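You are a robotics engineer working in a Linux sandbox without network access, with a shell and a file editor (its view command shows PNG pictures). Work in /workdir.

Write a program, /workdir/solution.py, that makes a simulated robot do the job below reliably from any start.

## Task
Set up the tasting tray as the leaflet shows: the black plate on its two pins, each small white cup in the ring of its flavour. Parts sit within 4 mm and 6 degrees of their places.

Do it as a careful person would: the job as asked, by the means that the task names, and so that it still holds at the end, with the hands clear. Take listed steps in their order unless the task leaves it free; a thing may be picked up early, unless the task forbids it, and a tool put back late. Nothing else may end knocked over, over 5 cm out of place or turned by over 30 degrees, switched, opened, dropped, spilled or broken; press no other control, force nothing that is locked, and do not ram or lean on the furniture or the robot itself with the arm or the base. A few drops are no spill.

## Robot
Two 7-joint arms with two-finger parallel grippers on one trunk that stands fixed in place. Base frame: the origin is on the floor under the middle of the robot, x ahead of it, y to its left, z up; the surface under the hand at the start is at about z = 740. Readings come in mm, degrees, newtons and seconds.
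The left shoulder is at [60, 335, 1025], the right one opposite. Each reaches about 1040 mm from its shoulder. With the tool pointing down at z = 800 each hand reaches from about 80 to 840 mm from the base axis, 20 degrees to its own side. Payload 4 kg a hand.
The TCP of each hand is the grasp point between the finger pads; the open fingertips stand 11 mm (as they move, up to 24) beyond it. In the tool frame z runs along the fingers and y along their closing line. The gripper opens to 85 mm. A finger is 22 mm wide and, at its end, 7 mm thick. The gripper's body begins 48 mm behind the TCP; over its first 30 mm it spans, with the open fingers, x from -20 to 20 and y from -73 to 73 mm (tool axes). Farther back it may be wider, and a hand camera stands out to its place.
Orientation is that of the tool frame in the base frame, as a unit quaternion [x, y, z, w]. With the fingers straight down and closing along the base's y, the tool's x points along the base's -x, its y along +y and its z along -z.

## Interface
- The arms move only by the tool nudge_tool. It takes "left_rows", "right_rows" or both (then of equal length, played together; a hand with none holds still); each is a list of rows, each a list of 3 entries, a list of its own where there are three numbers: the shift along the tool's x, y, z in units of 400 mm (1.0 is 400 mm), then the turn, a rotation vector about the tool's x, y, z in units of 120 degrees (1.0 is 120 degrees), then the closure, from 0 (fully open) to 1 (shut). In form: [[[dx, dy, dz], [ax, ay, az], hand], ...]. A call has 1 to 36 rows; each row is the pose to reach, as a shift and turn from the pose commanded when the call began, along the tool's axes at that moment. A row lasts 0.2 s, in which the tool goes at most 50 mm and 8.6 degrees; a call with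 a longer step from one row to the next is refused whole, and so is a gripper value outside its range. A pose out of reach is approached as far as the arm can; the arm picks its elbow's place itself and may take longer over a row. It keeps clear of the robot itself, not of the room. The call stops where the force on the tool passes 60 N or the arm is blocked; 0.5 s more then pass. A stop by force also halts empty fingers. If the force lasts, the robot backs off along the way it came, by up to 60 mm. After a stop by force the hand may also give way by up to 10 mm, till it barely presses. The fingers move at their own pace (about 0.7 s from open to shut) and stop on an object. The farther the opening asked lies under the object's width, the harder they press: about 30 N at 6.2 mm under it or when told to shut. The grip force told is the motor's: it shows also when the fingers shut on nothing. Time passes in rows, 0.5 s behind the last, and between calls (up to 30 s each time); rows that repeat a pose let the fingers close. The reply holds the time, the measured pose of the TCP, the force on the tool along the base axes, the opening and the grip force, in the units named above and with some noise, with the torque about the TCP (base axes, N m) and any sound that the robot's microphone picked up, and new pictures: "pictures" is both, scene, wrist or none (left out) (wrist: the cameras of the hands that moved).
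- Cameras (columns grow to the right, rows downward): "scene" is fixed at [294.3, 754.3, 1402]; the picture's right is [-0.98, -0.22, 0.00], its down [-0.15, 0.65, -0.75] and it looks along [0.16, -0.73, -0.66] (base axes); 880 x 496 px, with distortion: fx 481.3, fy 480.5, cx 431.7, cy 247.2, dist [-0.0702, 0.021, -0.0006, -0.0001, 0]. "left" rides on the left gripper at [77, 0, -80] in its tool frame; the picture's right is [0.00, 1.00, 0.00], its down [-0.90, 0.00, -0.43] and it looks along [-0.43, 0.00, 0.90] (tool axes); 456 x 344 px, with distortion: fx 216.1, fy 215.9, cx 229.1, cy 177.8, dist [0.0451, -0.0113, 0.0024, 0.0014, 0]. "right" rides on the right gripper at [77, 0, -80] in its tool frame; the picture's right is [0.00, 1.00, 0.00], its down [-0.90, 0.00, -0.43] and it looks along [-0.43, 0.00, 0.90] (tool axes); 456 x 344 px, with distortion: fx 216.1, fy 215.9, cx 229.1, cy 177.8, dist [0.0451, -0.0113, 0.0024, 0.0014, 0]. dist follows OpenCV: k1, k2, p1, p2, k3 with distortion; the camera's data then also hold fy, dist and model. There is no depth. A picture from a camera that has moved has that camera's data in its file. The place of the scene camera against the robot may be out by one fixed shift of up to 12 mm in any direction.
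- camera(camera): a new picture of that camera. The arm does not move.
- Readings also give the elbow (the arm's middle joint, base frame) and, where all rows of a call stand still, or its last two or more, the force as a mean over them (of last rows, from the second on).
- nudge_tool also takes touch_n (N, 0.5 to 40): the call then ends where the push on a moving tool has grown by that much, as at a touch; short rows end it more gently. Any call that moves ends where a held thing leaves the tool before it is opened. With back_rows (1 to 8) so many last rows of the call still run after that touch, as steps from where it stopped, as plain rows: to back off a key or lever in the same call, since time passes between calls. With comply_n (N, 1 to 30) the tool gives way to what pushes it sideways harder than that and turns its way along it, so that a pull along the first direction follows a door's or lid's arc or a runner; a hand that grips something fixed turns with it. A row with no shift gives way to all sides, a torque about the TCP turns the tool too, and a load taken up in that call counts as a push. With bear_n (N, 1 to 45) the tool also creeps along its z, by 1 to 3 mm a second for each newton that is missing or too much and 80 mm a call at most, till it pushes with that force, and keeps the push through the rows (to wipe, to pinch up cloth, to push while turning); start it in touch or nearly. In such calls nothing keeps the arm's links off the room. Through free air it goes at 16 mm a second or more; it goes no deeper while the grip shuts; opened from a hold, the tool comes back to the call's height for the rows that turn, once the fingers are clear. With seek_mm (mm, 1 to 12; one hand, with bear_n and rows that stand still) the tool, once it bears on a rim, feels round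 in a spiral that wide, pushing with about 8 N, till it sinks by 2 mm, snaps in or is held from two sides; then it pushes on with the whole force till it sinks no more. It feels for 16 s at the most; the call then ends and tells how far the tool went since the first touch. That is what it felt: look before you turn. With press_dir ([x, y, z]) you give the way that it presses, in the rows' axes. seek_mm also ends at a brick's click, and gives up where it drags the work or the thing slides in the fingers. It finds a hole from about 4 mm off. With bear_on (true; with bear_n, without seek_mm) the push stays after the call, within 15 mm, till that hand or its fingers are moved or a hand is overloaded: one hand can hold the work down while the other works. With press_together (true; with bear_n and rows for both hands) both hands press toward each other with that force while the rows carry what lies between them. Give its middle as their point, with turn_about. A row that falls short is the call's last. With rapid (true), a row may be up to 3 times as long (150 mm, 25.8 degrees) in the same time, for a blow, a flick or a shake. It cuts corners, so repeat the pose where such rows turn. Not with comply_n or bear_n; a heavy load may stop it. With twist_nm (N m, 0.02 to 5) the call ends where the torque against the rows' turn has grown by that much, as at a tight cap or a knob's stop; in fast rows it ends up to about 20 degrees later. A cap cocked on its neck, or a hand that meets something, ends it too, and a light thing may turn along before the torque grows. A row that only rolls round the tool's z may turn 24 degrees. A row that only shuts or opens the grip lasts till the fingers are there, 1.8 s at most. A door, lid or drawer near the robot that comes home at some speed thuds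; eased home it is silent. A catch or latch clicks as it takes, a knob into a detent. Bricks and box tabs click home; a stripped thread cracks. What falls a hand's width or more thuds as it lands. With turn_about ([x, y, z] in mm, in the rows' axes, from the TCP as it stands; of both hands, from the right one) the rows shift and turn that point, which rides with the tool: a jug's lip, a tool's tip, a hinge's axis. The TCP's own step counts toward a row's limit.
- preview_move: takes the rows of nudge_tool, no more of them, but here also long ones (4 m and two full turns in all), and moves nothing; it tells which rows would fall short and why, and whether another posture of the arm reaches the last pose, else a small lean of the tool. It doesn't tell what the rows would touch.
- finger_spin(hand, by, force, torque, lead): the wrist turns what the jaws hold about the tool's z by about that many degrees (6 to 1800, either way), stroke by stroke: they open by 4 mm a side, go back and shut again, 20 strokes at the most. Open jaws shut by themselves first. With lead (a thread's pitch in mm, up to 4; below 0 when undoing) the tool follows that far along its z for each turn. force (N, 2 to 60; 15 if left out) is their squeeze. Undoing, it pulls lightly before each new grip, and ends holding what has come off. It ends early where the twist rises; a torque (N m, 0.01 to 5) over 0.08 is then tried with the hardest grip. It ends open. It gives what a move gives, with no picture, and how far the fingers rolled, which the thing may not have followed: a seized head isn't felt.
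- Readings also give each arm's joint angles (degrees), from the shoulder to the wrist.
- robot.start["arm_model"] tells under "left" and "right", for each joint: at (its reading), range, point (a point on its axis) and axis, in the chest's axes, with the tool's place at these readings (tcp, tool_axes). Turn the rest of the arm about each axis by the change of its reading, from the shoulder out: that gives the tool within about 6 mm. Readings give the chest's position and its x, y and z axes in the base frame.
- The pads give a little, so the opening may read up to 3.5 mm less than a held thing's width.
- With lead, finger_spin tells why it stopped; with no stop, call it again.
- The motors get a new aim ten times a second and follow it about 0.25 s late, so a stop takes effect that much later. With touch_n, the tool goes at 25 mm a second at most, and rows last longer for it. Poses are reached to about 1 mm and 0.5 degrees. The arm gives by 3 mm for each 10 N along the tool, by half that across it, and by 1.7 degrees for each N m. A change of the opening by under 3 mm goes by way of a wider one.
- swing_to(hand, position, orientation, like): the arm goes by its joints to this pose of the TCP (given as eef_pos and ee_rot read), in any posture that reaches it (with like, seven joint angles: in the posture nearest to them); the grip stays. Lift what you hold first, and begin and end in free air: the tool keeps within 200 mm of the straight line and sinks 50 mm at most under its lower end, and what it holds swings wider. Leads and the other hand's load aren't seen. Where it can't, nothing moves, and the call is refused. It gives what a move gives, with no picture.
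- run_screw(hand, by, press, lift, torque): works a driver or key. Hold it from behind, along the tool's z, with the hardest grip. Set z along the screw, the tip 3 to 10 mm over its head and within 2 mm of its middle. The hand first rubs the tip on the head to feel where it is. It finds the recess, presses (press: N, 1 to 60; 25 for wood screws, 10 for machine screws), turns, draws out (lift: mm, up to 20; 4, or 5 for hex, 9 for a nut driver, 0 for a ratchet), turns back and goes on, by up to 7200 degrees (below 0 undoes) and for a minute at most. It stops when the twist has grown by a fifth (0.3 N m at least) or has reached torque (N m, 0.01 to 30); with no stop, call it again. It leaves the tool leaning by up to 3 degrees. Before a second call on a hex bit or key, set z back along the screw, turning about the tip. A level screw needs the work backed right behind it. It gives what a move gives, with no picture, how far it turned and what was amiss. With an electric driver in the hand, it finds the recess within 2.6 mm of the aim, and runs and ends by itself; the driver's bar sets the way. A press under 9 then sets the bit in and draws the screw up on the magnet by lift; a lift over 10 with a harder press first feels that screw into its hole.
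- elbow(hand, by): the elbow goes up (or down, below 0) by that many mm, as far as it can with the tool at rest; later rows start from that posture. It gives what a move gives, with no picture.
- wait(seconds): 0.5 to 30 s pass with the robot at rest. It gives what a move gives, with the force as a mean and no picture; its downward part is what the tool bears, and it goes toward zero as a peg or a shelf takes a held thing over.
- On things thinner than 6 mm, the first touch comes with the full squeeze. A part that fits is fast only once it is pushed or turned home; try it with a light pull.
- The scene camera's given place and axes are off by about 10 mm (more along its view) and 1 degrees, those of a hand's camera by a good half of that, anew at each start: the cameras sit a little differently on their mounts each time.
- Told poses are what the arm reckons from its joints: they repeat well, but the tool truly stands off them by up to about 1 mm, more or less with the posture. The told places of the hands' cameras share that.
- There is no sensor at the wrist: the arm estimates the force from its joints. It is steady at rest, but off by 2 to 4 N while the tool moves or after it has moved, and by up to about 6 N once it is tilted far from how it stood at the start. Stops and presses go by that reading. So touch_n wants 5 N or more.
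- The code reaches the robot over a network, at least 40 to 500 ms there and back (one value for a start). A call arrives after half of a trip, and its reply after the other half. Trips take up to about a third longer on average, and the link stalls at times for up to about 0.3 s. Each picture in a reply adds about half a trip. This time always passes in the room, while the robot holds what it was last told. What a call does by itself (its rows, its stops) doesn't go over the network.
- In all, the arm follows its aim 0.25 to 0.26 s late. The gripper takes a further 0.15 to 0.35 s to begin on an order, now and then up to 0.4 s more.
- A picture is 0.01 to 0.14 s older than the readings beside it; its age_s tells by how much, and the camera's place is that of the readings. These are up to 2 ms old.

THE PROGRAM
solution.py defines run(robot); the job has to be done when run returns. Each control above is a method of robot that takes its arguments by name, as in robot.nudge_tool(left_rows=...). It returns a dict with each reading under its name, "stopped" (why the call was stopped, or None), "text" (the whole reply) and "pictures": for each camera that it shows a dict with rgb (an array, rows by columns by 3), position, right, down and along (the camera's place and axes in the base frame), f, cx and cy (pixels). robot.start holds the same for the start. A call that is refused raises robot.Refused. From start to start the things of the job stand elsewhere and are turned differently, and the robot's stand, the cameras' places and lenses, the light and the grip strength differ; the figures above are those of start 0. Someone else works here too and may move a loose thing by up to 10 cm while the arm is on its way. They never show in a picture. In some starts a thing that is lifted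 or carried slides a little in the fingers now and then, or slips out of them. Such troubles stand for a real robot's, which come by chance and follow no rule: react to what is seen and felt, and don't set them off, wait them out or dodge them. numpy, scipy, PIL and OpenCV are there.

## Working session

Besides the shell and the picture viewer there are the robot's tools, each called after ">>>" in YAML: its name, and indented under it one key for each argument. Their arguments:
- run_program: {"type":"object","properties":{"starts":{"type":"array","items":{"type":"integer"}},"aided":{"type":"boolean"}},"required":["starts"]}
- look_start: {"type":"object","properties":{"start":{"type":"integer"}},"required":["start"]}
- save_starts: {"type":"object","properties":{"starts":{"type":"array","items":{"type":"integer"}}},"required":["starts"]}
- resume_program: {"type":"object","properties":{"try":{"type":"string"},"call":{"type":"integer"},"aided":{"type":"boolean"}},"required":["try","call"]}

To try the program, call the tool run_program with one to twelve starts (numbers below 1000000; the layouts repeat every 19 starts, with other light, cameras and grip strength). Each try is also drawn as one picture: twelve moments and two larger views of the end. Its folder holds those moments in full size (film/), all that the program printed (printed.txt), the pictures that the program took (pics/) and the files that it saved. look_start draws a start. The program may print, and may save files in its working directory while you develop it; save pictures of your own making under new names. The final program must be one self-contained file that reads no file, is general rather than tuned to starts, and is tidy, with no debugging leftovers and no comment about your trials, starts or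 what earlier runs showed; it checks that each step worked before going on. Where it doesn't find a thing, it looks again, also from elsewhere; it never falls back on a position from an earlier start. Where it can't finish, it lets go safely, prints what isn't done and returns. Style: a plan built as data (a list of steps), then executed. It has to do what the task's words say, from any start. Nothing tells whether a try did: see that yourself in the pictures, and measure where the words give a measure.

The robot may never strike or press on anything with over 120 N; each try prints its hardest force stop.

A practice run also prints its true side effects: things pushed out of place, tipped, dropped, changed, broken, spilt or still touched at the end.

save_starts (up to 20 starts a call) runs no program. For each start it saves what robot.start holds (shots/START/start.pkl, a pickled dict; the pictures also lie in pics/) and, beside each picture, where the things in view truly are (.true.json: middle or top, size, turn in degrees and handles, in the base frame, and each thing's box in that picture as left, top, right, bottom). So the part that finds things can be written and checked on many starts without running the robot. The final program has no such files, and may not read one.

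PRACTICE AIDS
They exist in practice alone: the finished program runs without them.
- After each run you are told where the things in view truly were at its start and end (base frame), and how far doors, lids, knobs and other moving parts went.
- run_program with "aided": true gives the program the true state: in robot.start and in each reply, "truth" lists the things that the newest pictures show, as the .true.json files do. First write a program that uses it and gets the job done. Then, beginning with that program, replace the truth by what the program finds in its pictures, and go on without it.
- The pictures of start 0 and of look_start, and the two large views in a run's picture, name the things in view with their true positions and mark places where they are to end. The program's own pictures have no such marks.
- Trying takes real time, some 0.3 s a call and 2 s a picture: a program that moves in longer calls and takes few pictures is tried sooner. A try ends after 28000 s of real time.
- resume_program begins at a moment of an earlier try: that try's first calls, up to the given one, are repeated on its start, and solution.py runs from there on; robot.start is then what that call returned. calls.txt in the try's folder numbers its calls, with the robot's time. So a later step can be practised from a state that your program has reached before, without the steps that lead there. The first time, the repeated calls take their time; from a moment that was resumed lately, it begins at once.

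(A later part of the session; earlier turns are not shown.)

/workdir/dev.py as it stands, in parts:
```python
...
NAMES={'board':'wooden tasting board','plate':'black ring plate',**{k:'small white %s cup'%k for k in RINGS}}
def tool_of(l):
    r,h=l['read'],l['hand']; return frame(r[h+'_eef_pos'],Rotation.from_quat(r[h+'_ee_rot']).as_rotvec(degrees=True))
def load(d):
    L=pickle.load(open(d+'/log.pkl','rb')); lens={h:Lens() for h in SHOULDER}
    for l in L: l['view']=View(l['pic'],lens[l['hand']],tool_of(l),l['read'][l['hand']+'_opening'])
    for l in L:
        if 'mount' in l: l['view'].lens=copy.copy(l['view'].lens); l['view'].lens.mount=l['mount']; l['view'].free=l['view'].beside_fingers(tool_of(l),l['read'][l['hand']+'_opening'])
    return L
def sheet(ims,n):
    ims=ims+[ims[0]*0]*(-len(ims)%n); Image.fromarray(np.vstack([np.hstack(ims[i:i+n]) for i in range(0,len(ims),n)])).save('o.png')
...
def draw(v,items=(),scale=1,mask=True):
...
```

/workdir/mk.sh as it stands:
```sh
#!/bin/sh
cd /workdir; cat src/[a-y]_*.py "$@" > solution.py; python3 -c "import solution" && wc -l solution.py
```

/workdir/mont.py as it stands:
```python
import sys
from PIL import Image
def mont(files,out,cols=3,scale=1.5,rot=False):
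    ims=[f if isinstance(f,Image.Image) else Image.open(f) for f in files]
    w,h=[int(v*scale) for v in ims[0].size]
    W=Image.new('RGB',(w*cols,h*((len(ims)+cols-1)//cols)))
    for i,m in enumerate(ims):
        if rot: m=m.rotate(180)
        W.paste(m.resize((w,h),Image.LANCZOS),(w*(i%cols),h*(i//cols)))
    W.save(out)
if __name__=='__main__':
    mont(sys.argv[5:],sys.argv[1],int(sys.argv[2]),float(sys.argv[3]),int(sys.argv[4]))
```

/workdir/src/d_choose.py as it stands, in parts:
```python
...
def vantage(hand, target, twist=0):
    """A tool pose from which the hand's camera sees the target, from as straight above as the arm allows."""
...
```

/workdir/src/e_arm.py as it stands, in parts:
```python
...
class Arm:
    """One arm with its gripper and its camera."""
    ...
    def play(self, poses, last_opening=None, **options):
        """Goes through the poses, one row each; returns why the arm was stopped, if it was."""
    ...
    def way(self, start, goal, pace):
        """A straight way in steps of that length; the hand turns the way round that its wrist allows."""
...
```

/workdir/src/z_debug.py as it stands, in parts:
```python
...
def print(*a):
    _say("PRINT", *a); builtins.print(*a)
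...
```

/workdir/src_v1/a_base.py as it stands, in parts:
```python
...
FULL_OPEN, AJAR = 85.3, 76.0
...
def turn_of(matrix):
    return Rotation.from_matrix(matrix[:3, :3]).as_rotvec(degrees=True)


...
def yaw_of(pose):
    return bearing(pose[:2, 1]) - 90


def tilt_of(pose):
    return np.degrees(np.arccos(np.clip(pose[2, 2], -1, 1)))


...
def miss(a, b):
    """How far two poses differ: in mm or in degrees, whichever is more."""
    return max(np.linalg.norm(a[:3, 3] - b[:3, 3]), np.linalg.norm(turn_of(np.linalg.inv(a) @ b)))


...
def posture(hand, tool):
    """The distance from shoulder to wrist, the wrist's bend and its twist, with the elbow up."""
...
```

```bash
cd /workdir; cat src/z_debug.py; cat dev.py; for s in 1 3 7 14 107 6; do echo == $s; grep "dip\|pinch" runs/036_start$s/out.txt; done
```

```text
# ======== practice hooks
import pickle, time as _time, traceback, builtins
np.set_printoptions(precision=1, suppress=True, linewidth=200)
_LOG, _OUT, _J = [], open("out.txt", "w"), {}
_NAMES = {'board': 'wooden tasting board', 'plate': 'black ring plate', **{k: 'small white %s cup' % k for k in RINGS}}
def _say(*a):
    _OUT.write(" ".join(str(x) for x in a) + "\n"); _OUT.flush()
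def print(*a):
    _say("PRINT", *a); builtins.print(*a)
def _p(T): return "%s y%.0f t%.1f" % (T[:3, 3], wrap(yaw_of(T)), tilt_of(T))
_calls = [0]
def _picture(self):
    r = self.robot.camera(camera=self.hand); _calls[0] += 1
    shot = r["pictures"][self.hand]
    tag = [f.name for f in traceback.extract_stack()][-3:-1]
    truth = {t['name']: t for t in (r.get('truth') or [])}
    _J['truth'] = truth
    _LOG.append(dict(tag="/".join(tag), hand=self.hand, pic=shot, truth=truth, mount=self.lens.mount, known=dict(_J['job'].known),
                     read={k: v for k, v in self.reply.items() if k not in ('pictures', 'arm_model', 'truth')}))
    _say(" pic", len(_LOG) - 1, "/".join(tag), self.hand[0], "T%.0f" % self.reply['time'])
    return View(shot, self.lens, self.tool, float(self.read("opening")))
Arm.picture = _picture
def _err(name, pose):
    t = _J.get('truth', {}).get(_NAMES[name])
    if not t: return ""
    h = {'board': 27, 'plate': 21}.get(name, 41)
    return "err %s yaw %.1f truetilt %s" % (carry(pose, (0, 0, h)) - t['centre'], wrap(yaw_of(pose) - t['yaw']) * (name not in RINGS), t.get('tilt'))
def _wrap(owner, name, show):
    old = owner[name] if isinstance(owner, dict) else getattr(owner, name)
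    def new(*a, **k):
        r = old(*a, **k)
        s = show(r, *a, **k)
        if s: _say("  ", name, s)
        return r
    owner.__setitem__(name, new) if isinstance(owner, dict) else setattr(owner, name, new)
def _f(r, name): return "%s none" % name if r is None else "%s s%.2f l%d %s %s" % (name[:5], r.support, r.length, _p(r.pose), _err(name, r.pose))
_wrap(globals(), 'find_cup', lambda r, v, n: r and _f(r, n))
_wrap(globals(), 'find_plate', lambda r, v: r and _f(r, 'plate'))
_wrap(globals(), 'find_board', lambda r, v: r and _f(r, 'board'))
_wrap(globals(), 'follow', lambda r, v, n, p: _f(r, n) + (r and " d%.1f" % apart(r.pose, p) or ""))
_wrap(globals(), 'find_held', lambda r, v, n, e, t, o: _f(r, n) + " op%.1f f%.1f" % (o, _J['job'].arm.read('grasp_force')) + (r and " moved %s top %s" % (r.pose[:3, 3] - e[:3, 3], carry(np.linalg.inv(t) @ r.pose, (0, 0, RIM_Z if n in RINGS else KNOB_TOP))) or ""))
_wrap(Job, 'check_seat', lambda r, j, n, v, s: "shift %s yaw %.2f" % (r[:3, 3] - s[:3, 3], wrap(yaw_of(r) - yaw_of(s))))
_wrap(Job, 'measure_board', lambda r, j: _p(r) + _err('board', r))
_wrap(Arm, 'lower', lambda r, a, g: "left %.1f side %.1f %s F%s" % (r, apart(a.tool, g), str(a.reply['stopped'])[:50], a.read('wrist_force')))
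_wrap(Arm, 'grip', lambda r, a, o: o < 60 and "ask %.1f is %.1f f%.1f %s" % (o, a.read('opening'), a.read('grasp_force'), a.reply['stopped']))
_give = Job.give
def _g(j, n, held, t):
    _say("TRIP", n, t.hand, "final" if t.final else "stage", "cost %.1f+%.1f" % (t.take.cost, t.give.cost), _p(t.take.tool), "->", _p(t.give.tool))
    return _give(j, n, held, t)
Job.give = _g
_play = Arm.play
def _pl(a, poses, last=None, **k):
    r = _play(a, poses, last, **k)
    if k.get('touch_n') == 0.5: _say("   dip", len(poses), "%.1f/%.1f" % (a.read('opening'), a.read('grasp_force')), "" if r else "NOSTOP")
    return r
Arm.play = _pl
_wrap(Arm, 'pinch', lambda r, a, o: "ask %.1f is %.1f f%.1f" % (o, a.read('opening'), a.read('grasp_force')))
_init = Job.__init__
def _i(j, r): _init(j, r); _J['job'] = j
Job.__init__ = _i
_run = run
def run(robot):
    t = _time.process_time()
    try:
        _run(robot)
    except Exception:
        _say(traceback.format_exc()); raise
    finally:
        _say("END cpu %.0f" % (_time.process_time() - t), [a.lens.mount for a in _J['job'].arms.values()])
        pickle.dump(_LOG, open("log.pkl", "wb"))
import pickle,glob,os
for f in sorted(glob.glob('/workdir/src/[a-y]_*.py')): exec(compile(open(f).read(),f,'exec'))
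from PIL import Image
from mont import mont
np.set_printoptions(precision=2,suppress=True,linewidth=200)
NAMES={'board':'wooden tasting board','plate':'black ring plate',**{k:'small white %s cup'%k for k in RINGS}}
def tool_of(l):
    r,h=l['read'],l['hand']; return frame(r[h+'_eef_pos'],Rotation.from_quat(r[h+'_ee_rot']).as_rotvec(degrees=True))
def load(d):
    L=pickle.load(open(d+'/log.pkl','rb')); lens={h:Lens() for h in SHOULDER}
    for l in L: l['view']=View(l['pic'],lens[l['hand']],tool_of(l),l['read'][l['hand']+'_opening'])
    for l in L:
        if 'mount' in l: l['view'].lens=copy.copy(l['view'].lens); l['view'].lens.mount=l['mount']; l['view'].free=l['view'].beside_fingers(tool_of(l),l['read'][l['hand']+'_opening'])
    return L
def sheet(ims,n):
    ims=ims+[ims[0]*0]*(-len(ims)%n); Image.fromarray(np.vstack([np.hstack(ims[i:i+n]) for i in range(0,len(ims),n)])).save('o.png')
def true(l,k):
    t=l['truth'][NAMES[k]]; return flat(t['centre'],t['yaw'],t['foot_top_z'][0])
def draw(v,items=(),scale=1,mask=True):
    im=np.clip(v.rgb*140,0,255).astype(np.uint8)
    if mask: im[~v.free,0]=np.minimum(im[~v.free,0],195)+60
    im=cv2.resize(im,None,fx=scale,fy=scale,interpolation=cv2.INTER_CUBIC)
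    for pose,pieces in items:
        for p in pieces:
            for q in outline(v,pose,p)[1]:
                x,y=np.round((q+.5)*scale-.5).astype(int)
                if 0<=x<im.shape[1] and 0<=y<im.shape[0]: im[y,x]=(255,0,0)
    return im
== 1
   dip 2 75.9/0.1 
   dip 1 55.1/11.2 
   pinch ask 51.5 is 54.1 f11.1
   dip 2 76.4/0.1 
   dip 1 55.6/17.1 
   dip 2 75.9/0.1 
   dip 1 55.1/16.1 
   dip 1 55.1/12.3 
   dip 1 54.3/13.3 
   pinch ask 49.7 is 51.2 f0.1
== 3
   dip 2 54.8/11.7 
   pinch ask 51.5 is 54.0 f11.7
   dip 2 52.5/9.8 
   pinch ask 49.7 is 52.5 f10.3
   dip 2 53.3/9.5 
   pinch ask 49.7 is 52.2 f11.2
   dip 2 55.5/17.2 
   dip 1 52.5/9.2 
   pinch ask 49.7 is 52.2 f10.3
== 7
   dip 2 54.7/13.4 
   pinch ask 51.5 is 54.5 f12.1
   dip 2 54.7/17.0 
   dip 1 52.8/8.2 
   pinch ask 49.7 is 52.1 f10.0
   dip 2 54.5/15.3 
   dip 1 52.8/6.8 
   pinch ask 49.7 is 52.1 f10.2
   dip 2 52.3/7.5 
   pinch ask 49.7 is 52.3 f8.6
   dip 2 76.3/0.1 
   dip 1 52.3/8.5 
   pinch ask 49.7 is 52.3 f9.3
== 14
   dip 2 56.0/11.8 
   pinch ask 51.5 is 54.4 f9.5
   dip 2 52.4/7.9 
   pinch ask 49.7 is 52.0 f10.2
   dip 2 76.4/0.1 
   dip 1 53.6/11.3 
   pinch ask 49.7 is 52.8 f11.2
   dip 2 53.6/10.3 
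   pinch ask 49.7 is 52.0 f8.4
== 107
   dip 2 54.8/13.1 
   pinch ask 51.5 is 54.8 f11.1
   dip 2 52.5/9.6 
   pinch ask 49.7 is 52.5 f7.7
   dip 2 53.5/15.9 
   pinch ask 49.7 is 52.5 f9.1
   dip 2 76.0/0.0 
   dip 1 52.5/8.4 
   pinch ask 49.7 is 52.5 f7.8
== 6
   dip 2 55.1/7.9 
   pinch ask 51.5 is 55.1 f9.3
   dip 2 54.3/10.9 
   pinch ask 49.7 is 52.9 f7.9
```

```bash
cd /workdir; ls -la exp; grep -l finger_spin exp/*; cat exp/common.py exp/e10.py; ls runs/036_start1; cat runs/036_start1/printed.txt | head -30
```

```text
total 52
drwxr-xr-x 2 agent agent 4096 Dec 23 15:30 .
drwxr-xr-x 9 agent agent 4096 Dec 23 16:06 ..
-rw-r--r-- 1 agent agent  707 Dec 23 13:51 common.py
-rw-r--r-- 1 agent agent  742 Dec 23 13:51 e1.py
-rw-r--r-- 1 agent agent 1055 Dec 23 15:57 e10.py
-rw-r--r-- 1 agent agent  697 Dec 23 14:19 e2.py
-rw-r--r-- 1 agent agent 1132 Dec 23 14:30 e3.py
-rw-r--r-- 1 agent agent  843 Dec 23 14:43 e4.py
-rw-r--r-- 1 agent agent 1158 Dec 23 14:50 e5.py
-rw-r--r-- 1 agent agent  837 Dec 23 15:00 e6.py
-rw-r--r-- 1 agent agent 1139 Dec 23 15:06 e7.py
-rw-r--r-- 1 agent agent  747 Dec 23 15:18 e8.py
-rw-r--r-- 1 agent agent 1103 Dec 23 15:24 e9.py

import pickle
OUT=open('out.txt','w')
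def say(*a): OUT.write(' '.join(map(str,a))+'\n'); OUT.flush()
def truths(robot):
    T={t['name']:t for t in robot.start['truth']}
    for t in robot.camera(camera='scene')['truth']: T[t['name']]=t
    return T
def goto_cup(job,robot,k,depth=8,lean=10):
    c=truths(robot)['small white %s cup'%k]['centre']
    hand=min(SIDE,key=lambda h:np.linalg.norm(c-SHOULDER[h])); a=job.use(hand); a.asked=AJAR
    tool=tool_pose((c[0],c[1],TABLE_Z+RIM_Z),easy_yaw(hand,c),lean)@frame((0,0,depth))
    a.travel(raised(tool,60)); a.move(tool,15,within=1); return a,tool
def rd(a): return '%.1f/%.1f%s'%(a.read('opening'),a.read('grasp_force'),'L' if a.reply['stopped'] else '')
def run(robot):
    job=Job(robot); job.clear_view()
    def call(ops,poses,**kw):
        t=a.reply['time']; st=[np.linalg.inv(a.tool)@p for p in poses]
        a.reply=robot.nudge_tool(**{a.hand+'_rows':[[(s[:3,3]/400).tolist(),(turn_of(s)/120).tolist(),1-o/85.3] for s,o in zip(st,ops)]},**kw)
        return a.reply['time']-t
    for k in ('strawberry','green tea','mango'):
        for i in range(3):
            try: a,tool=goto_cup(job,robot,k)
            except Trouble as e: say(e,rd(job.arm))
        o=[]
        for n in (2,1)*4:
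            call([76]*5,[tool]*3+[raised(tool,3)]*2); t=call([76,49.7][-n:],[tool,raised(tool,-3)][:n],touch_n=0.5)
            s='%d:%.1f%s'%(n,a.read('opening'),'' if a.reply['stopped'] else 'N')
            if a.read('opening')<55:
                a.reply=robot.wait(seconds=1)
                call([49.7]*8,[raised(tool,z) for z in (3,6,9,12,9,6,3,2)]); s+='>'+rd(a)
            o.append(s)
            if a.read('grasp_force')<1 and a.read('opening')<52: break
        say(k[:5],*o); a.asked=50; a.grip(76)
calls.txt
film
film.png
log.pkl
out.txt
pics
printed.txt
solution.py
put the strawberry cup in its ring: the fingers missed it
put the strawberry cup in its ring: it has moved
put the strawberry cup in its ring: it has moved
put the strawberry cup in its ring: it has moved
put the strawberry cup in its ring: it has moved
put the strawberry cup in its ring: it has moved
put the strawberry cup in its ring: it has moved
put the strawberry cup in its ring: it has moved
put the strawberry cup in its ring: it has moved
put the strawberry cup in its ring: it has moved
put the strawberry cup in its ring: it has moved
put the strawberry cup in its ring: it has moved
put the strawberry cup in its ring: it has moved
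put the strawberry cup in its ring: it has moved
Not done: put the strawberry cup in its ring; put the green tea cup in its ring; put the mango cup in its ring; check the tray
```

```bash
cd /workdir; grep -n "PRINT\|TRIP" runs/036_start6/out.txt; awk '/TRIP strawberry/,0' runs/036_start6/out.txt | cut -c1-170 | head -60; tail -22 runs/036_start6/calls.txt | cut -c1-220
```

```text
32:TRIP plate left final cost 1.0+1.1 [519.4 529.7 774. ] y141 t180.0 -> [583.2 167.3 814. ] y177 t180.0
62:TRIP chocolate left final cost 0.6+2.0 [493.6 -12.8 786.5] y115 t180.0 -> [635.8 215.8 811. ] y-168 t180.0
85:TRIP strawberry right final cost 2.5+6.6 [ 703.1 -218.   787. ] y-166 t160.0 -> [631.1 118.6 813.4] y-93 t160.0
88:PRINT put the strawberry cup in its ring: the right arm was stopped: stopped in row 7 (right hand): the held thing left the tool; the commanded pose is now the measured one
113:PRINT put the strawberry cup in its ring: it has moved
114:PRINT put the strawberry cup in its ring: row 1 steps farther than a row can; nothing moved
115:PRINT put the strawberry cup in its ring: row 1 steps farther than a row can; nothing moved
116:PRINT put the strawberry cup in its ring: row 1 steps farther than a row can; nothing moved
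117:PRINT put the strawberry cup in its ring: row 1 steps farther than a row can; nothing moved
118:PRINT put the strawberry cup in its ring: row 1 steps farther than a row can; nothing moved
119:PRINT put the strawberry cup in its ring: row 1 steps farther than a row can; nothing moved
120:PRINT put the strawberry cup in its ring: row 1 steps farther than a row can; nothing moved
121:PRINT put the strawberry cup in its ring: row 1 steps farther than a row can; nothing moved
122:PRINT put the strawberry cup in its ring: row 1 steps farther than a row can; nothing moved
123:PRINT put the strawberry cup in its ring: row 1 steps farther than a row can; nothing moved
124:PRINT put the strawberry cup in its ring: the left arm does not reach its aim
125:PRINT put the strawberry cup in its ring: the left arm does not reach its aim
126:PRINT Not done: put the strawberry cup in its ring; put the green tea cup in its ring; put the mango cup in its ring; check the tray
TRIP strawberry right final cost 2.5+6.6 [ 703.1 -218.   787. ] y-166 t160.0 -> [631.1 118.6 813.4] y-93 t160.0
 pic 29 give/check_hold r T177
   find_held straw s0.56 l233 [ 700.2 -219.5  834. ] y-166 t0.0 err [0.2 0.5 3. ] yaw -0.0 truetilt 0 op52.9 f7.0 moved [0.4 0.5 1.7] top [-0.7 -0.7 -4.9]
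PRINT put the strawberry cup in its ring: the right arm was stopped: stopped in row 7 (right hand): the held thing left the tool; the commanded pose is now the measured o
 pic 30 locate/look_at r T184
   find_cup straw s0.49 l135 [ 695.6 -157.3  759. ] y94 t81.0 err [ 0.1  2.1 -0.6] yaw 0.0 truetilt 81
   follow plate none
 pic 31 locate/look_at r T188
   find_cup straw s0.47 l165 [ 694.9 -159.   759. ] y92 t81.0 err [ 0.1  0.5 -0.6] yaw 0.0 truetilt 81
   find_cup mango s0.78 l99 [ 533.7 -132.6  740. ] y3 t0.0 err [-0.3  1.4 -1. ] yaw 0.0 truetilt 0
   follow plate none
 pic 32 bring_toward/survey r T192
   find_cup straw s0.51 l105 [ 687.4 -159.4  775.7] y92 t77.6 err [-7.1 -0.3 18.5] yaw 0.0 truetilt 81
   find_cup green s0.85 l147 [361.3 -94.5 757. ] y4 t0.0 err [ 6.3 -0.5 17. ] yaw 0.0 truetilt 0
   find_cup mango s0.89 l213 [ 533.9 -134.   757. ] y3 t0.0 err [-0.1 -0.  16. ] yaw 0.0 truetilt 0
 pic 33 bring_toward/survey r T197
   find_cup straw s0.38 l132 [ 694.3 -160.4  788.1] y91 t82.4 err [ 0.5 -0.8 27.6] yaw 0.0 truetilt 81
   find_cup green s0.82 l93 [355.1 -90.8 740. ] y-1 t0.0 err [0.1 3.2 0. ] yaw 0.0 truetilt 0
   find_cup mango s0.84 l126 [ 541.  -132.9  757. ] y2 t0.0 err [ 7.   1.1 16. ] yaw 0.0 truetilt 0
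 pic 34 bring_toward/survey l T207
   find_cup choco s0.74 l231 [634.2 213.7 757. ] y7 t0.0 err [-0.8 -1.3  3. ] yaw 0.0 truetilt 0
 pic 35 bring_toward/survey l T212
   find_cup choco s0.77 l159 [634.2 214.7 757. ] y1 t0.0 err [-0.8 -0.3  3. ] yaw 0.0 truetilt 0
 pic 36 bring_toward/take l T224
   follow straw s0.51 l218 [ 694.8 -159.8  759.3] y-88 t81.0 err [ 0.  -0.3 -0.3] yaw -0.0 truetilt 81 d0.8
   lower left 0.1 side 0.4 None F[ 1.6 -1.6  2. ]
 pic 37 bring_toward/take l T230
   follow strawberry none
PRINT put the strawberry cup in its ring: it has moved
PRINT put the strawberry cup in its ring: row 1 steps farther than a row can; nothing moved
PRINT put the strawberry cup in its ring: row 1 steps farther than a row can; nothing moved
PRINT put the strawberry cup in its ring: row 1 steps farther than a row can; nothing moved
PRINT put the strawberry cup in its ring: row 1 steps farther than a row can; nothing moved
PRINT put the strawberry cup in its ring: row 1 steps farther than a row can; nothing moved
PRINT put the strawberry cup in its ring: row 1 steps farther than a row can; nothing moved
PRINT put the strawberry cup in its ring: row 1 steps farther than a row can; nothing moved
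PRINT put the strawberry cup in its ring: row 1 steps farther than a row can; nothing moved
PRINT put the strawberry cup in its ring: row 1 steps farther than a row can; nothing moved
PRINT put the strawberry cup in its ring: row 1 steps farther than a row can; nothing moved
PRINT put the strawberry cup in its ring: the left arm does not reach its aim
PRINT put the strawberry cup in its ring: the left arm does not reach its aim
PRINT Not done: put the strawberry cup in its ring; put the green tea cup in its ring; put the mango cup in its ring; check the tray
END cpu 44 [array([ 2.3, -7.7,  3.3,  0.3, -0.3, -0.1]), array([-1.1,  2.8,  0.2,  0.1,  0.3,  0. ])]
122 246.7 s wait
123 247.7 s nudge_tool
124 249.0 s wait
125 250.1 s nudge_tool
126 251.4 s wait
127 252.4 s nudge_tool
128 253.7 s wait
129 254.8 s nudge_tool
130 256.1 s wait
131 257.1 s nudge_tool
132 258.4 s wait
133 259.4 s nudge_tool
134 260.6 s nudge_tool
135 261.6 s nudge_tool
136 262.6 s nudge_tool
137 263.8 s wait
138 265.0 s nudge_tool
139 266.0 s nudge_tool
140 267.1 s nudge_tool
141 268.1 s nudge_tool
142 269.3 s wait
143 275.6 s nudge_tool
```

```bash
cd /workdir; sed -n 85,122p runs/036_start6/calls.txt | tr '\n' ';'; cat > t.py <<'E'
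from dev import *
L=load('runs/036_start6')
for i in (35,36,37):
    l=L[i]; print(i,tool_of(l)[:3,3],yaw_of(tool_of(l)),tilt_of(tool_of(l)),l['read']['left_joint angles'],posture('left',tool_of(l)), l['truth'].get(NAMES['strawberry']))
print(L[37]['read']['text'])
sheet([draw(L[i]['view']) for i in (29,31,36,37)],2)
E
python3 t.py
```

```text
85 174.7 s wait;86 176.9 s nudge_tool;87 177.1 s camera;88 179.3 s nudge_tool;89 180.5 s wait;90 182.0 s nudge_tool;91 184.4 s nudge_tool;92 184.5 s camera;93 187.7 s nudge_tool;94 187.9 s camera;95 192.0 s nudge_tool;96 192.1 s camera;97 197.1 s nudge_tool;98 197.3 s camera;99 205.0 s nudge_tool;100 207.4 s nudge_tool;101 207.6 s camera;102 211.5 s nudge_tool;103 211.7 s camera;104 222.6 s nudge_tool;105 223.8 s nudge_tool;106 223.9 s camera;107 225.2 s nudge_tool;108 226.2 s nudge_tool;109 230.1 s nudge_tool;110 230.2 s camera;111 231.5 s wait;112 234.0 s nudge_tool;113 236.1 s nudge_tool;114 237.4 s wait;115 238.4 s nudge_tool;116 239.7 s wait;117 240.7 s nudge_tool;118 242.1 s wait;119 243.1 s nudge_tool;120 244.4 s wait;121 245.4 s nudge_tool;122 246.7 s wait;35 [ 640.1  350.6 1079.7] -180.10187961021606 167.95147751191445 [-7.7, 29.2, -9.8, 63.2, 5.1, 76.0, -1.1] (np.float64(627.4439635716257), np.float64(75.7601635409863), np.float64(-1.824059496852599)) {'name': 'small white strawberry cup', 'centre': [693.0, -119.0, 766.0], 'size': [57.0, 57.0, 81.0], 'yaw': -45.0, 'tilt': 81, 'foot_top_z': [727.0, 804.0]}
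36 [ 693.6 -110.9  826. ] -87.48679726360854 138.66964532950695 [15.0, 67.4, -16.1, 49.1, -30.0, 51.6, -95.4] (np.float64(670.5855108769649), np.float64(55.8498620844877), np.float64(89.26085436457548)) {'name': 'small white strawberry cup', 'centre': [693.0, -119.0, 766.0], 'size': [57.0, 57.0, 81.0], 'yaw': -45.0, 'tilt': 81, 'foot_top_z': [727.0, 804.0]}
37 [ 693.  -111.5  766.9] -87.54293217673985 139.1847294156466 [15.2, 72.4, -16.4, 49.0, -30.6, 47.9, -92.1] (np.float64(671.3888246070596), np.float64(52.67611139405712), np.float64(85.53036406018305)) {'name': 'small white strawberry cup', 'centre': [693.0, -119.0, 766.0], 'size': [57.0, 57.0, 81.0], 'yaw': -45.0, 'tilt': 81, 'foot_top_z': [727.0, 804.0]}
time: 230.1
left_eef_pos: [693.0, -111.5, 766.9]
left_ee_rot: [0.648, 0.677, -0.242, 0.251]
left_wrist_force: [1.6, -1.6, 2.0]
left_ft_torque: [0.17, 0.3, -0.26]
left_opening: 76.4
left_grasp_force: 0.2
left_joint angles: [15.2, 72.4, -16.4, 49.0, -30.6, 47.9, -92.1]
left_elbow: [448.0, 231.0, 1154.0]
right_eef_pos: [479.5, -479.1, 1081.1]
right_ee_rot: [0.994, 0.001, 0.106, 0.0]
right_wrist_force: [1.5, 1.8, -0.9]
right_ft_torque: [-0.29, 0.24, -0.06]
right_opening: 76.4
right_grasp_force: 0.0
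right_joint angles: [-32.6, 10.8, -11.7, 89.6, -2.4, 68.6, 22.0]
right_elbow: [122.0, -375.9, 1438.1]
left joints allow a turn about the tool's z of: [300.0, -90.0]
chest position: [-0.0, 0.0, 1024.8]
chest axes: [[1.0, 0.0, 0.0], [0.0, 1.0, 0.0], [0.0, 0.0, 1.0]]
```

View /workdir/o.png

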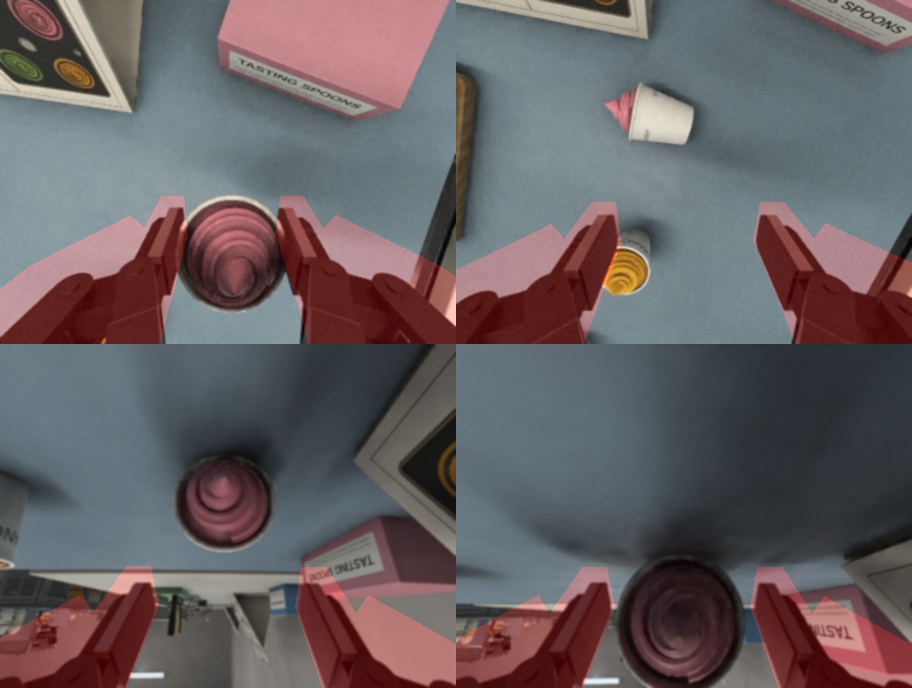

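View /workdir/runs/036_start6/film.png

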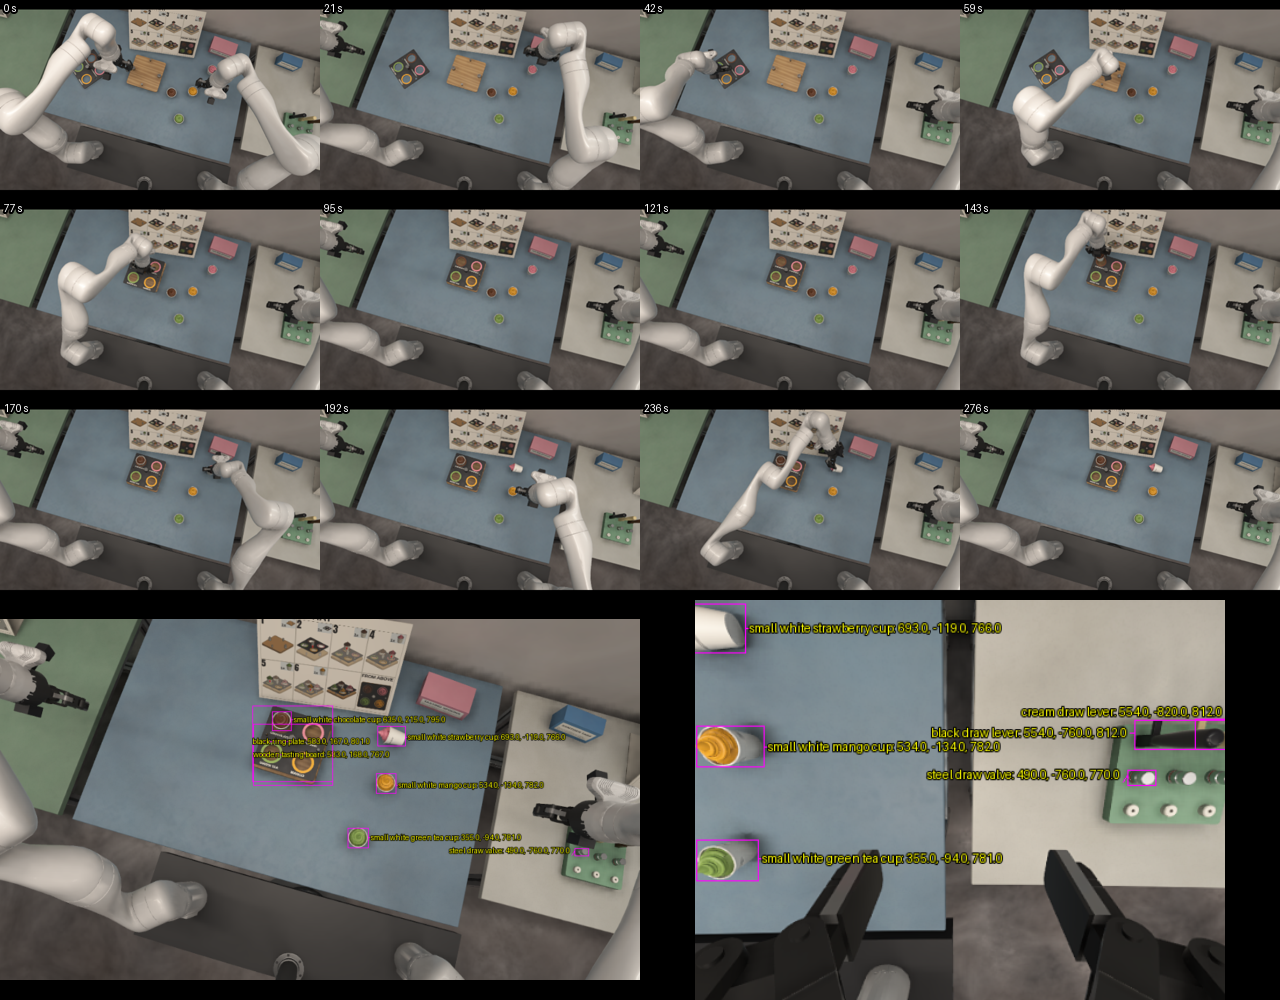

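```bash
cd /workdir; grep -l finger_spin runs/*/solution.py | head; grep -l "time.sleep" runs/*/solution.py | head -3; for d in runs/03[345]_start1 runs/035_start9 runs/034_start9; do echo == $d; cut -c1-400 $d/out.txt; done; for i in 2 3 5 6 7; do echo "--- e$i"; sed -n '3,$p' exp/e$i.py | cut -c1-200; done
```

```text
runs/033_start1/solution.py
runs/034_start1/solution.py
runs/034_start9/solution.py
== runs/033_start1
straw d 1.2>51.5/7.4(1.4)51.5/7.2,51.5/7.6, 0.0>51.2/8.9(1.7)51.5/6.7,51.5/7.4, 0.1>49.1/30.2(1.4)50.7/0.0,49.9/0.0,
green e 54.1/12.6L(1.0)52.0/10.8,52.0/10.3, 54.3/16.7L(1.0)52.0/9.7,52.0/9.3, 53.6/11.7L(1.1)51.5/10.0,51.5/10.1, 52.5/7.4L(1.0)51.5/10.9,51.5/10.3, 52.0/7.7L(1.3)51.5/9.3,51.5/9.5, 52.0/9.6L(1.0)52.0/9.9,52.0/9.2, 53.6/13.0L(1.0)52.0/8.7,52.0/8.9,
mango d 0.9>51.2/7.4(1.4)51.2/8.0,51.2/8.1, 0.2>45.2/17.4(1.5)49.9/0.0,49.9/0.0,
== runs/034_start1
straw s 52.8/12.2L(1.0,z6)52.0/10.5 52.8/8.0L(1.1,z-1)51.5/9.5 53.3/9.7L(1.0,z4)51.5/10.0 56.7/2.2L(0.9,z1)49.9/0.0
green w 53.3/8.2L(1.0,z5)52.0/11.1 54.3/15.3L(1.0,z0)51.5/9.6 52.5/11.0L(1.1,z5)52.0/9.5 52.0/7.8L(1.2,z1)51.5/8.8 52.5/9.5L(0.9,z5)51.5/11.7 52.8/11.7L(1.0,z2)52.0/8.9 52.0/8.6L(1.0,z4)52.0/9.1
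mango s 52.8/9.9L(0.9,z5)52.0/7.9 52.8/9.9L(1.0,z1)51.5/8.1 60.8/2.4L(0.9,z4)49.9/0.1
== runs/035_start1
straw 2:56.7 1:59.5 2:61.1 1:53.6>51.5/11.1 2:75.9 1:54.9>50.4/2.2 2:75.9 1:58.5
green 2:75.9 1:54.3>52.0/11.8 2:76.4 1:52.0>52.0/9.8 2:76.4 1:52.0>51.5/12.1 2:54.9>52.0/9.2 1:54.9>51.5/8.1
mango 2:76.4 1:53.3>52.0/9.9 2:76.4 1:53.3>52.0/9.3 2:76.4 1:54.3>52.0/9.4 2:76.4 1:52.8>52.0/9.2
== runs/035_start9
straw 2:54.1>52.0/8.4 1:52.0>52.0/8.2 2:52.5>52.0/8.2 1:55.6 2:53.3>52.0/9.9 1:52.0>51.5/8.1 2:56.7 1:52.0>51.5/7.8
green 2:52.8>52.0/10.8 1:52.5>52.0/9.2 2:53.3>52.0/11.0 1:52.5>52.0/8.7 2:52.5>52.0/10.5 1:52.0>52.0/8.9 2:52.0>52.0/8.3 1:52.0>51.5/9.9
mango 2:52.5>52.0/9.1 1:52.5>52.0/8.3 2:59.5 1:52.5>51.5/9.7 2:53.3>52.0/9.0 1:52.0>52.0/9.1 2:52.0>52.0/9.3 1:55.1
== runs/034_start9
straw s 52.5/9.3L(1.4,z4)52.0/9.3 52.0/7.2L(1.5,z0)52.0/8.5 52.0/8.0L(1.5,z2)51.5/8.5 55.6/12.8L(1.3,z4)52.0/9.0 50.4/11.6L(1.5,z1)49.9/1.8 50.4/0.6L(1.6,z0)50.4/0.7
green w 52.8/6.6L(1.4,z3)52.0/10.5 52.8/9.9L(1.3,z5)52.0/11.0 52.5/8.0L(1.4,z1)52.0/8.8 52.5/8.0L(1.3,z2)52.0/9.0 52.5/7.3L(1.3,z1)52.0/9.1 52.0/7.5L(1.3,z3)51.5/9.9 52.5/7.5L(1.3,z4)52.0/10.0
mango s 52.8/10.0L(1.2,z5)52.0/11.5 52.5/7.4L(1.4,z1)52.0/8.8 52.5/8.1L(1.3,z4)52.5/8.7 52.5/7.7L(1.3,z2)52.0/10.4 52.0/8.2L(1.3,z2)52.0/8.5 52.5/9.0L(1.2,z4)52.0/8.7 52.5/7.0L(1.5,z1)52.0/8.4
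--- e2
    for k in ('strawberry','green tea','mango'):
        a,tool=goto_cup(job,robot,k); a,tool=goto_cup(job,robot,k) if apart(tool,frame(truths(robot)['small white %s cup'%k]['centre']))>5 else (a,tool)
        o=[]
        for w in (85,66,76,60,85,66):
            a.asked=w; a.play([tool]*3+[raised(tool,4)]*2)
            t0=a.reply['time']; a.asked=49.7; a.play([tool]); s=[rd(a),'(%.1f)'%(a.reply['time']-t0)]
            for j in range(3):
                a.reply=robot.wait(seconds=0.5); s.append(rd(a))
            o.append('%d: '%w+' '.join(s))
            if a.read('grasp_force')<1: break
        say(k[:5],' | '.join(o)); a.grip(76)
--- e3
    a.asked=ask; a.play([tool]); s=[rd(a)]
    for j in range(n):
        a.reply=robot.wait(seconds=0.5); s.append(rd(a))
    return s
def run(robot):
    job=Job(robot); job.clear_view()
    for i in range(2):
        c=np.array(truths(robot)['black ring plate']['centre']); a=job.use('left'); a.asked=AJAR
        tool=tool_pose((c[0],c[1],TABLE_Z+KNOB_TOP),easy_yaw('left',c),10)@frame((0,0,8))
        a.travel(raised(tool,60)); a.move(tool,15,within=1)
    for ask in (22.6,21.8,20.5):
        say('knob',ask,*['%s,%s'%tuple(x.split('/')[1] for x in trial(robot,a,tool,w,ask,1)) for w in (28,34,44)*4])
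    k='chocolate'
    a,tool=goto_cup(job,robot,k); a,tool=goto_cup(job,robot,k)
    for ask in (54.5,53.5,52):
        say('choc',ask,*[','.join(trial(robot,a,tool,w,ask,1)) for w in (60,66,76)*2])
    for k,ask in (('strawberry',54.5),('green tea',53),('mango',51)):
        a,tool=goto_cup(job,robot,k); a,tool=goto_cup(job,robot,k)
        say(k,ask,*[','.join(trial(robot,a,tool,w,ask,2)) for w in (60,66,76)*2])
        a.grip(76)
--- e5
    for i in range(2):
        c=np.array(truths(robot)['black ring plate']['centre']); a=job.use('left'); a.asked=AJAR
        tool=tool_pose((c[0],c[1],TABLE_Z+KNOB_TOP),easy_yaw('left',c),10)@frame((0,0,8))
        a.travel(raised(tool,60)); a.move(tool,15,within=1)
    def call(ops,zs):
        t=a.reply['time']; st=[np.linalg.inv(a.tool)@raised(tool,z) for z in zs]
        a.reply=robot.nudge_tool(left_rows=[[(s[:3,3]/400).tolist(),(turn_of(s)/120).tolist(),1-o/85.3] for s,o in zip(st,ops)])
        return a.reply['time']-t
    for ask in (22.4,19.5):
        for extra in (0,1,2,3,4):
            o=[];ts=[]
            for i in range(7):
                call([ask+20]*3,[0,0,4])
                ops=[ask+16,ask+12,ask+8,ask+4,ask]+[ask]*extra
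                ts.append(call(ops,[3,2,1,0,0]+[0]*extra)); f=a.read('grasp_force'); op=a.read('opening')
                a.reply=robot.wait(seconds=0.5); o.append('%s%.1f,%.1f'%('(%.1f)'%op if abs(op-23.7)>0.5 else '',f,a.read('grasp_force')))
            say(ask,extra,'t%.2f'%np.median(ts),*o)
    a.asked=20; a.grip(76); a.move(raised(tool,60))
--- e6
    def call(ops,zs):
        t=a.reply['time']; st=[np.linalg.inv(a.tool)@raised(tool,z) for z in zs]
        a.reply=robot.nudge_tool(**{a.hand+'_rows':[[(s[:3,3]/400).tolist(),(turn_of(s)/120).tolist(),1-o/85.3] for s,o in zip(st,ops)]})
        return a.reply['time']-t
    for k in ('strawberry','green tea','mango'):
        a,tool=goto_cup(job,robot,k); a,tool=goto_cup(job,robot,k)
        o=[]
        for ops in VAR:
            call([76]*3,[0,0,4]); t=call(ops,[0]*len(ops)); s=[rd(a),'(%.1f)'%t]
            for j in range(2): a.reply=robot.wait(seconds=0.7)
            s.append(rd(a)); o.append('%d: '%len(ops)+' '.join(s))
            if a.read('grasp_force')<1: break
        say(k[:5],' | '.join(o)); a.asked=50; a.grip(76)
VAR=[[49.0]]*4+[[70,65.5,61,57,53,49.0]]*4
--- e7
    for i in range(2):
        t=truths(robot)['black ring plate']; c=np.array(t['centre']); a.asked=AJAR
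        tool=tool_pose((c[0],c[1],TABLE_Z+KNOB_TOP),easy_yaw('left',c),10)@frame((0,0,8))
        a.travel(raised(tool,60)); a.move(tool,15,within=1)
    a.grip(15); a.grip(50); tool=a.tool
    P=fit([a.picture()],PLATE,flat(c,t['yaw']),ANY_WAY,(18,14,10,7,4,2.5,2)).pose; rel=np.linalg.inv(P)@tool
    for ch in (5.5,11.3,16.3,26.3,35.3):
        o=[]
        for i in range(9):
            a.asked=36+ch; goal=P@rel@frame((0,5.0,0)); a.play([a.tool]*3+[goal]*3); a.move(goal,within=0.5)
            P=fit([a.picture()],PLATE,P,ON_LEVEL).pose
            clear=6-carry(np.linalg.inv(P@rel),a.tool[:3,3])[1]
            t0=a.reply['time']; a.grip(36); dt=a.reply['time']-t0
            Q=fit([a.picture()],PLATE,P,ON_LEVEL).pose
            o.append('%.1f+%.1f%s'%(clear,(Q[:3,3]-P[:3,3])@a.tool[:3,1],'L' if a.reply['stopped'] else '')); P=Q
        say(ch,*o)
    a.grip(76); a.move(raised(a.tool,60))
```

```bash
cd /workdir; cat > exp/r1.py <<'E'
def run(robot):
    a=Arm(robot,'left'); a.asked=AJAR
    poses=a.way(a.tool,a.rest_pose,40)
    steps=[np.linalg.inv(a.tool)@p for p in poses]
    rows=[[(s[:3,3]/400).tolist(),(turn_of(s)/120).tolist(),0.1] for s in steps]
    print(len(rows)); print(robot.preview_move(left_rows=rows)['text'][:600])
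    a.play(poses[:22]); print(a.reply['stopped']); print(a.reply['text'][:900]); print(list(a.reply))
E
./mk.sh exp/r1.py
```

```text
1060 solution.py
```

>>> resume_program:
  try: "036_start6"
  call: 112
  aided: true

```text
start 6: the program ran to its end; ended at 239 s after 2 calls; force stops 0; side effects: none; picture: runs/037_start6/film.png
truly, at the start (base frame, mm): wooden tasting board middle [583.0, 168.0, 767.0], turned -92.0 degrees; black ring plate middle [519.0, 531.0, 761.0], turned -128.0 degrees; small white chocolate cup middle [493.0, -14.0, 779.0], turned 146.0 degrees; small white strawberry cup middle [700.0, -220.0, 780.0], turned -112.0 degrees; small white green tea cup middle [355.0, -94.0, 781.0], turned -53.0 degrees; small white mango cup middle [534.0, -134.0, 782.0], turned -97.0 degrees; spoon carton middle [870.0, -260.0, 770.0], turned -96.0 degrees; leaflet middle [836.0, 122.0, 873.0], turned -83.0 degrees
truly, at the end (base frame, mm): wooden tasting board middle [583.0, 168.0, 767.0], turned -92.0 degrees; black ring plate middle [583.0, 167.0, 801.0], turned -93.0 degrees; small white chocolate cup middle [635.0, 215.0, 795.0], turned -138.0 degrees; small white strawberry cup middle [693.0, -119.0, 766.0], turned -45.0 degrees; small white green tea cup middle [355.0, -94.0, 781.0], turned -53.0 degrees; small white mango cup middle [534.0, -134.0, 782.0], turned -97.0 degrees; black draw lever middle [554.0, -760.0, 812.0], turned -90.0 degrees; steel draw valve middle [490.0, -760.0, 770.0], turned -90.0 degrees; cream draw lever middle [554.0, -820.0, 812.0], turned -90.0 degrees
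21
every row is in reach
None
time: 239.0
left_eef_pos: [446.9, 659.6, 1078.6]
left_ee_rot: [0.994, -0.001, 0.109, 0.004]
left_wrist_force: [0.0, -1.7, -0.3]
left_ft_torque: [0.34, -0.07, -0.03]
left_opening: 76.4
left_grasp_force: 0.0
left_joint angles: [-57.0, 21.8, -16.7, 75.7, -2.6, 74.3, 42.6]
left_elbow: [139.0, 463.0, 1416.1]
right_eef_pos: [479.7, -479.3, 1080.7]
right_ee_rot: [0.994, 0.001, 0.105, 0.0]
right_wrist_force: [1.6, 0.4, -0.4]
right_ft_torque: [-0.02, 0.15, -0.01]
right_opening: 76.4
right_grasp_force: 0.1
right_joint angles: [-32.6, 10.8, -11.7, 89.5, -2.4, 68.6, 22.0]
right_elbow: [121.9, -376.1, 1438.0]
left joints allow a turn about the tool's z of: [180.0, -230.0]
chest position: [-0.0, -0.1, 1024.8]
chest axes: [[1.0, 0.0, 0.0], [0.0, 1.0, 0.0], [0.0, 0.0, 1.0]]
['stopped', 'text', 'time', 'left_eef_pos', 'left_ee_rot', 'left_wrist_force', 'left_ft_torque', 'left_opening', 'left_grasp_force', 'left_joint angles', 'left_elbow', 'right_eef_pos', 'right_ee_rot', 'right_wrist_force', 'right_ft_torque', 'right_opening', 'right_grasp_force', 'right_joint angles', 'right_elbow', "left joints allow a turn about the tool's z of", 'chest position', 'chest axes', 'truth', 'pictures']
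```

```bash
cd /workdir; cat > exp/r1.py <<'E'
def run(robot):
    np.set_printoptions(precision=1,suppress=True)
    a=Arm(robot,'left'); a.asked=AJAR
    goal=vantage('left',np.array([694.9,-159,759]))
    print(goal[:3,3],yaw_of(goal),tilt_of(goal),posture('left',goal))
    for i in range(3):
        poses=a.way(a.tool,goal,40)
        steps=[np.linalg.inv(a.tool)@p for p in poses]
        print(len(poses),steps[0][:3,3],turn_of(steps[0]))
        try: a.play(poses+[goal])
        except robot.Refused as e: print('REF',e)
        print(a.reply['stopped'],a.reply['text'][:330].replace('\n','; '), miss(a.tool,goal))
E
./mk.sh exp/r1.py
```

```text
1065 solution.py
```

>>> resume_program:
  try: "036_start6"
  call: 112
  aided: true

```text
start 6: the program ran to its end; ended at 239 s after 6 calls; force stops 0; side effects: none; picture: runs/038_start6/film.png
truly, at the start (base frame, mm): wooden tasting board middle [583.0, 168.0, 767.0], turned -92.0 degrees; black ring plate middle [519.0, 531.0, 761.0], turned -128.0 degrees; small white chocolate cup middle [493.0, -14.0, 779.0], turned 146.0 degrees; small white strawberry cup middle [700.0, -220.0, 780.0], turned -112.0 degrees; small white green tea cup middle [355.0, -94.0, 781.0], turned -53.0 degrees; small white mango cup middle [534.0, -134.0, 782.0], turned -97.0 degrees; spoon carton middle [870.0, -260.0, 770.0], turned -96.0 degrees; leaflet middle [836.0, 122.0, 873.0], turned -83.0 degrees
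truly, at the end (base frame, mm): wooden tasting board middle [583.0, 168.0, 767.0], turned -92.0 degrees; black ring plate middle [583.0, 167.0, 801.0], turned -93.0 degrees; small white chocolate cup middle [635.0, 215.0, 795.0], turned -138.0 degrees; small white strawberry cup middle [693.0, -119.0, 766.0], turned -45.0 degrees; small white green tea cup middle [355.0, -94.0, 781.0], turned -53.0 degrees; small white mango cup middle [534.0, -134.0, 782.0], turned -97.0 degrees; spoon carton middle [870.0, -260.0, 770.0], turned -96.0 degrees; leaflet middle [836.0, 122.0, 873.0], turned -83.0 degrees; black draw lever middle [554.0, -760.0, 812.0], turned -90.0 degrees; steel draw valve middle [490.0, -760.0, 770.0], turned -90.0 degrees; cream draw lever middle [554.0, -820.0, 812.0], turned -90.0 degrees
[ 648.6 -123.   899.7] -217.88560311927418 167.99999999999997 (np.float64(704.146080198006), np.float64(73.22976451544335), np.float64(-1.683444533766278e-14))
27 [-0.7 -1.6 -0.3] [3.1 2.  3.7]
REF row 1 steps farther than a row can; nothing moved
None time: 236.1; left_eef_pos: [683.9, -112.0, 883.7]; left_ee_rot: [0.768, 0.573, -0.226, 0.174]; left_wrist_force: [-2.2, -0.5, -1.1]; left_ft_torque: [-0.08, -0.09, -0.02]; left_opening: 76.4; left_grasp_force: 0.0; left_joint angles: [22.4, 80.0, -7.0, 2.1, -25.9, 92.8, -99.3]; left_elbow: [445.0, 177.0, 1099.1]; left hand out of reach,  117.18427692193406
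23 [-1.1 -1.3 -0.1] [2.6 1.9 4.1]
REF row 1 steps farther than a row can; nothing moved
None time: 237.3; left_eef_pos: [682.8, -111.2, 884.1]; left_ee_rot: [0.771, 0.57, -0.226, 0.173]; left_wrist_force: [-1.8, -0.6, 0.8]; left_ft_torque: [0.08, -0.13, -0.08]; left_opening: 76.4; left_grasp_force: 0.1; left_joint angles: [22.4, 80.0, -7.1, 2.1, -25.9, 93.1, -98.9]; left_elbow: [445.0, 177.0, 1099.1]; left hand out of reach, app 116.70880342723892
23 [-1.1 -1.3 -0.1] [2.6 1.9 4.1]
REF row 1 steps farther than a row can; nothing moved
None time: 238.5; left_eef_pos: [681.6, -110.7, 882.9]; left_ee_rot: [0.777, 0.564, -0.222, 0.171]; left_wrist_force: [1.6, 1.1, 2.6]; left_ft_torque: [0.01, 0.36, -0.19]; left_opening: 76.4; left_grasp_force: 0.0; left_joint angles: [22.6, 80.1, -6.8, 1.6, -25.6, 93.6, -98.2]; left_elbow: [445.1, 174.9, 1098.0]; left hand out of reach, appro 115.6414988572575
```

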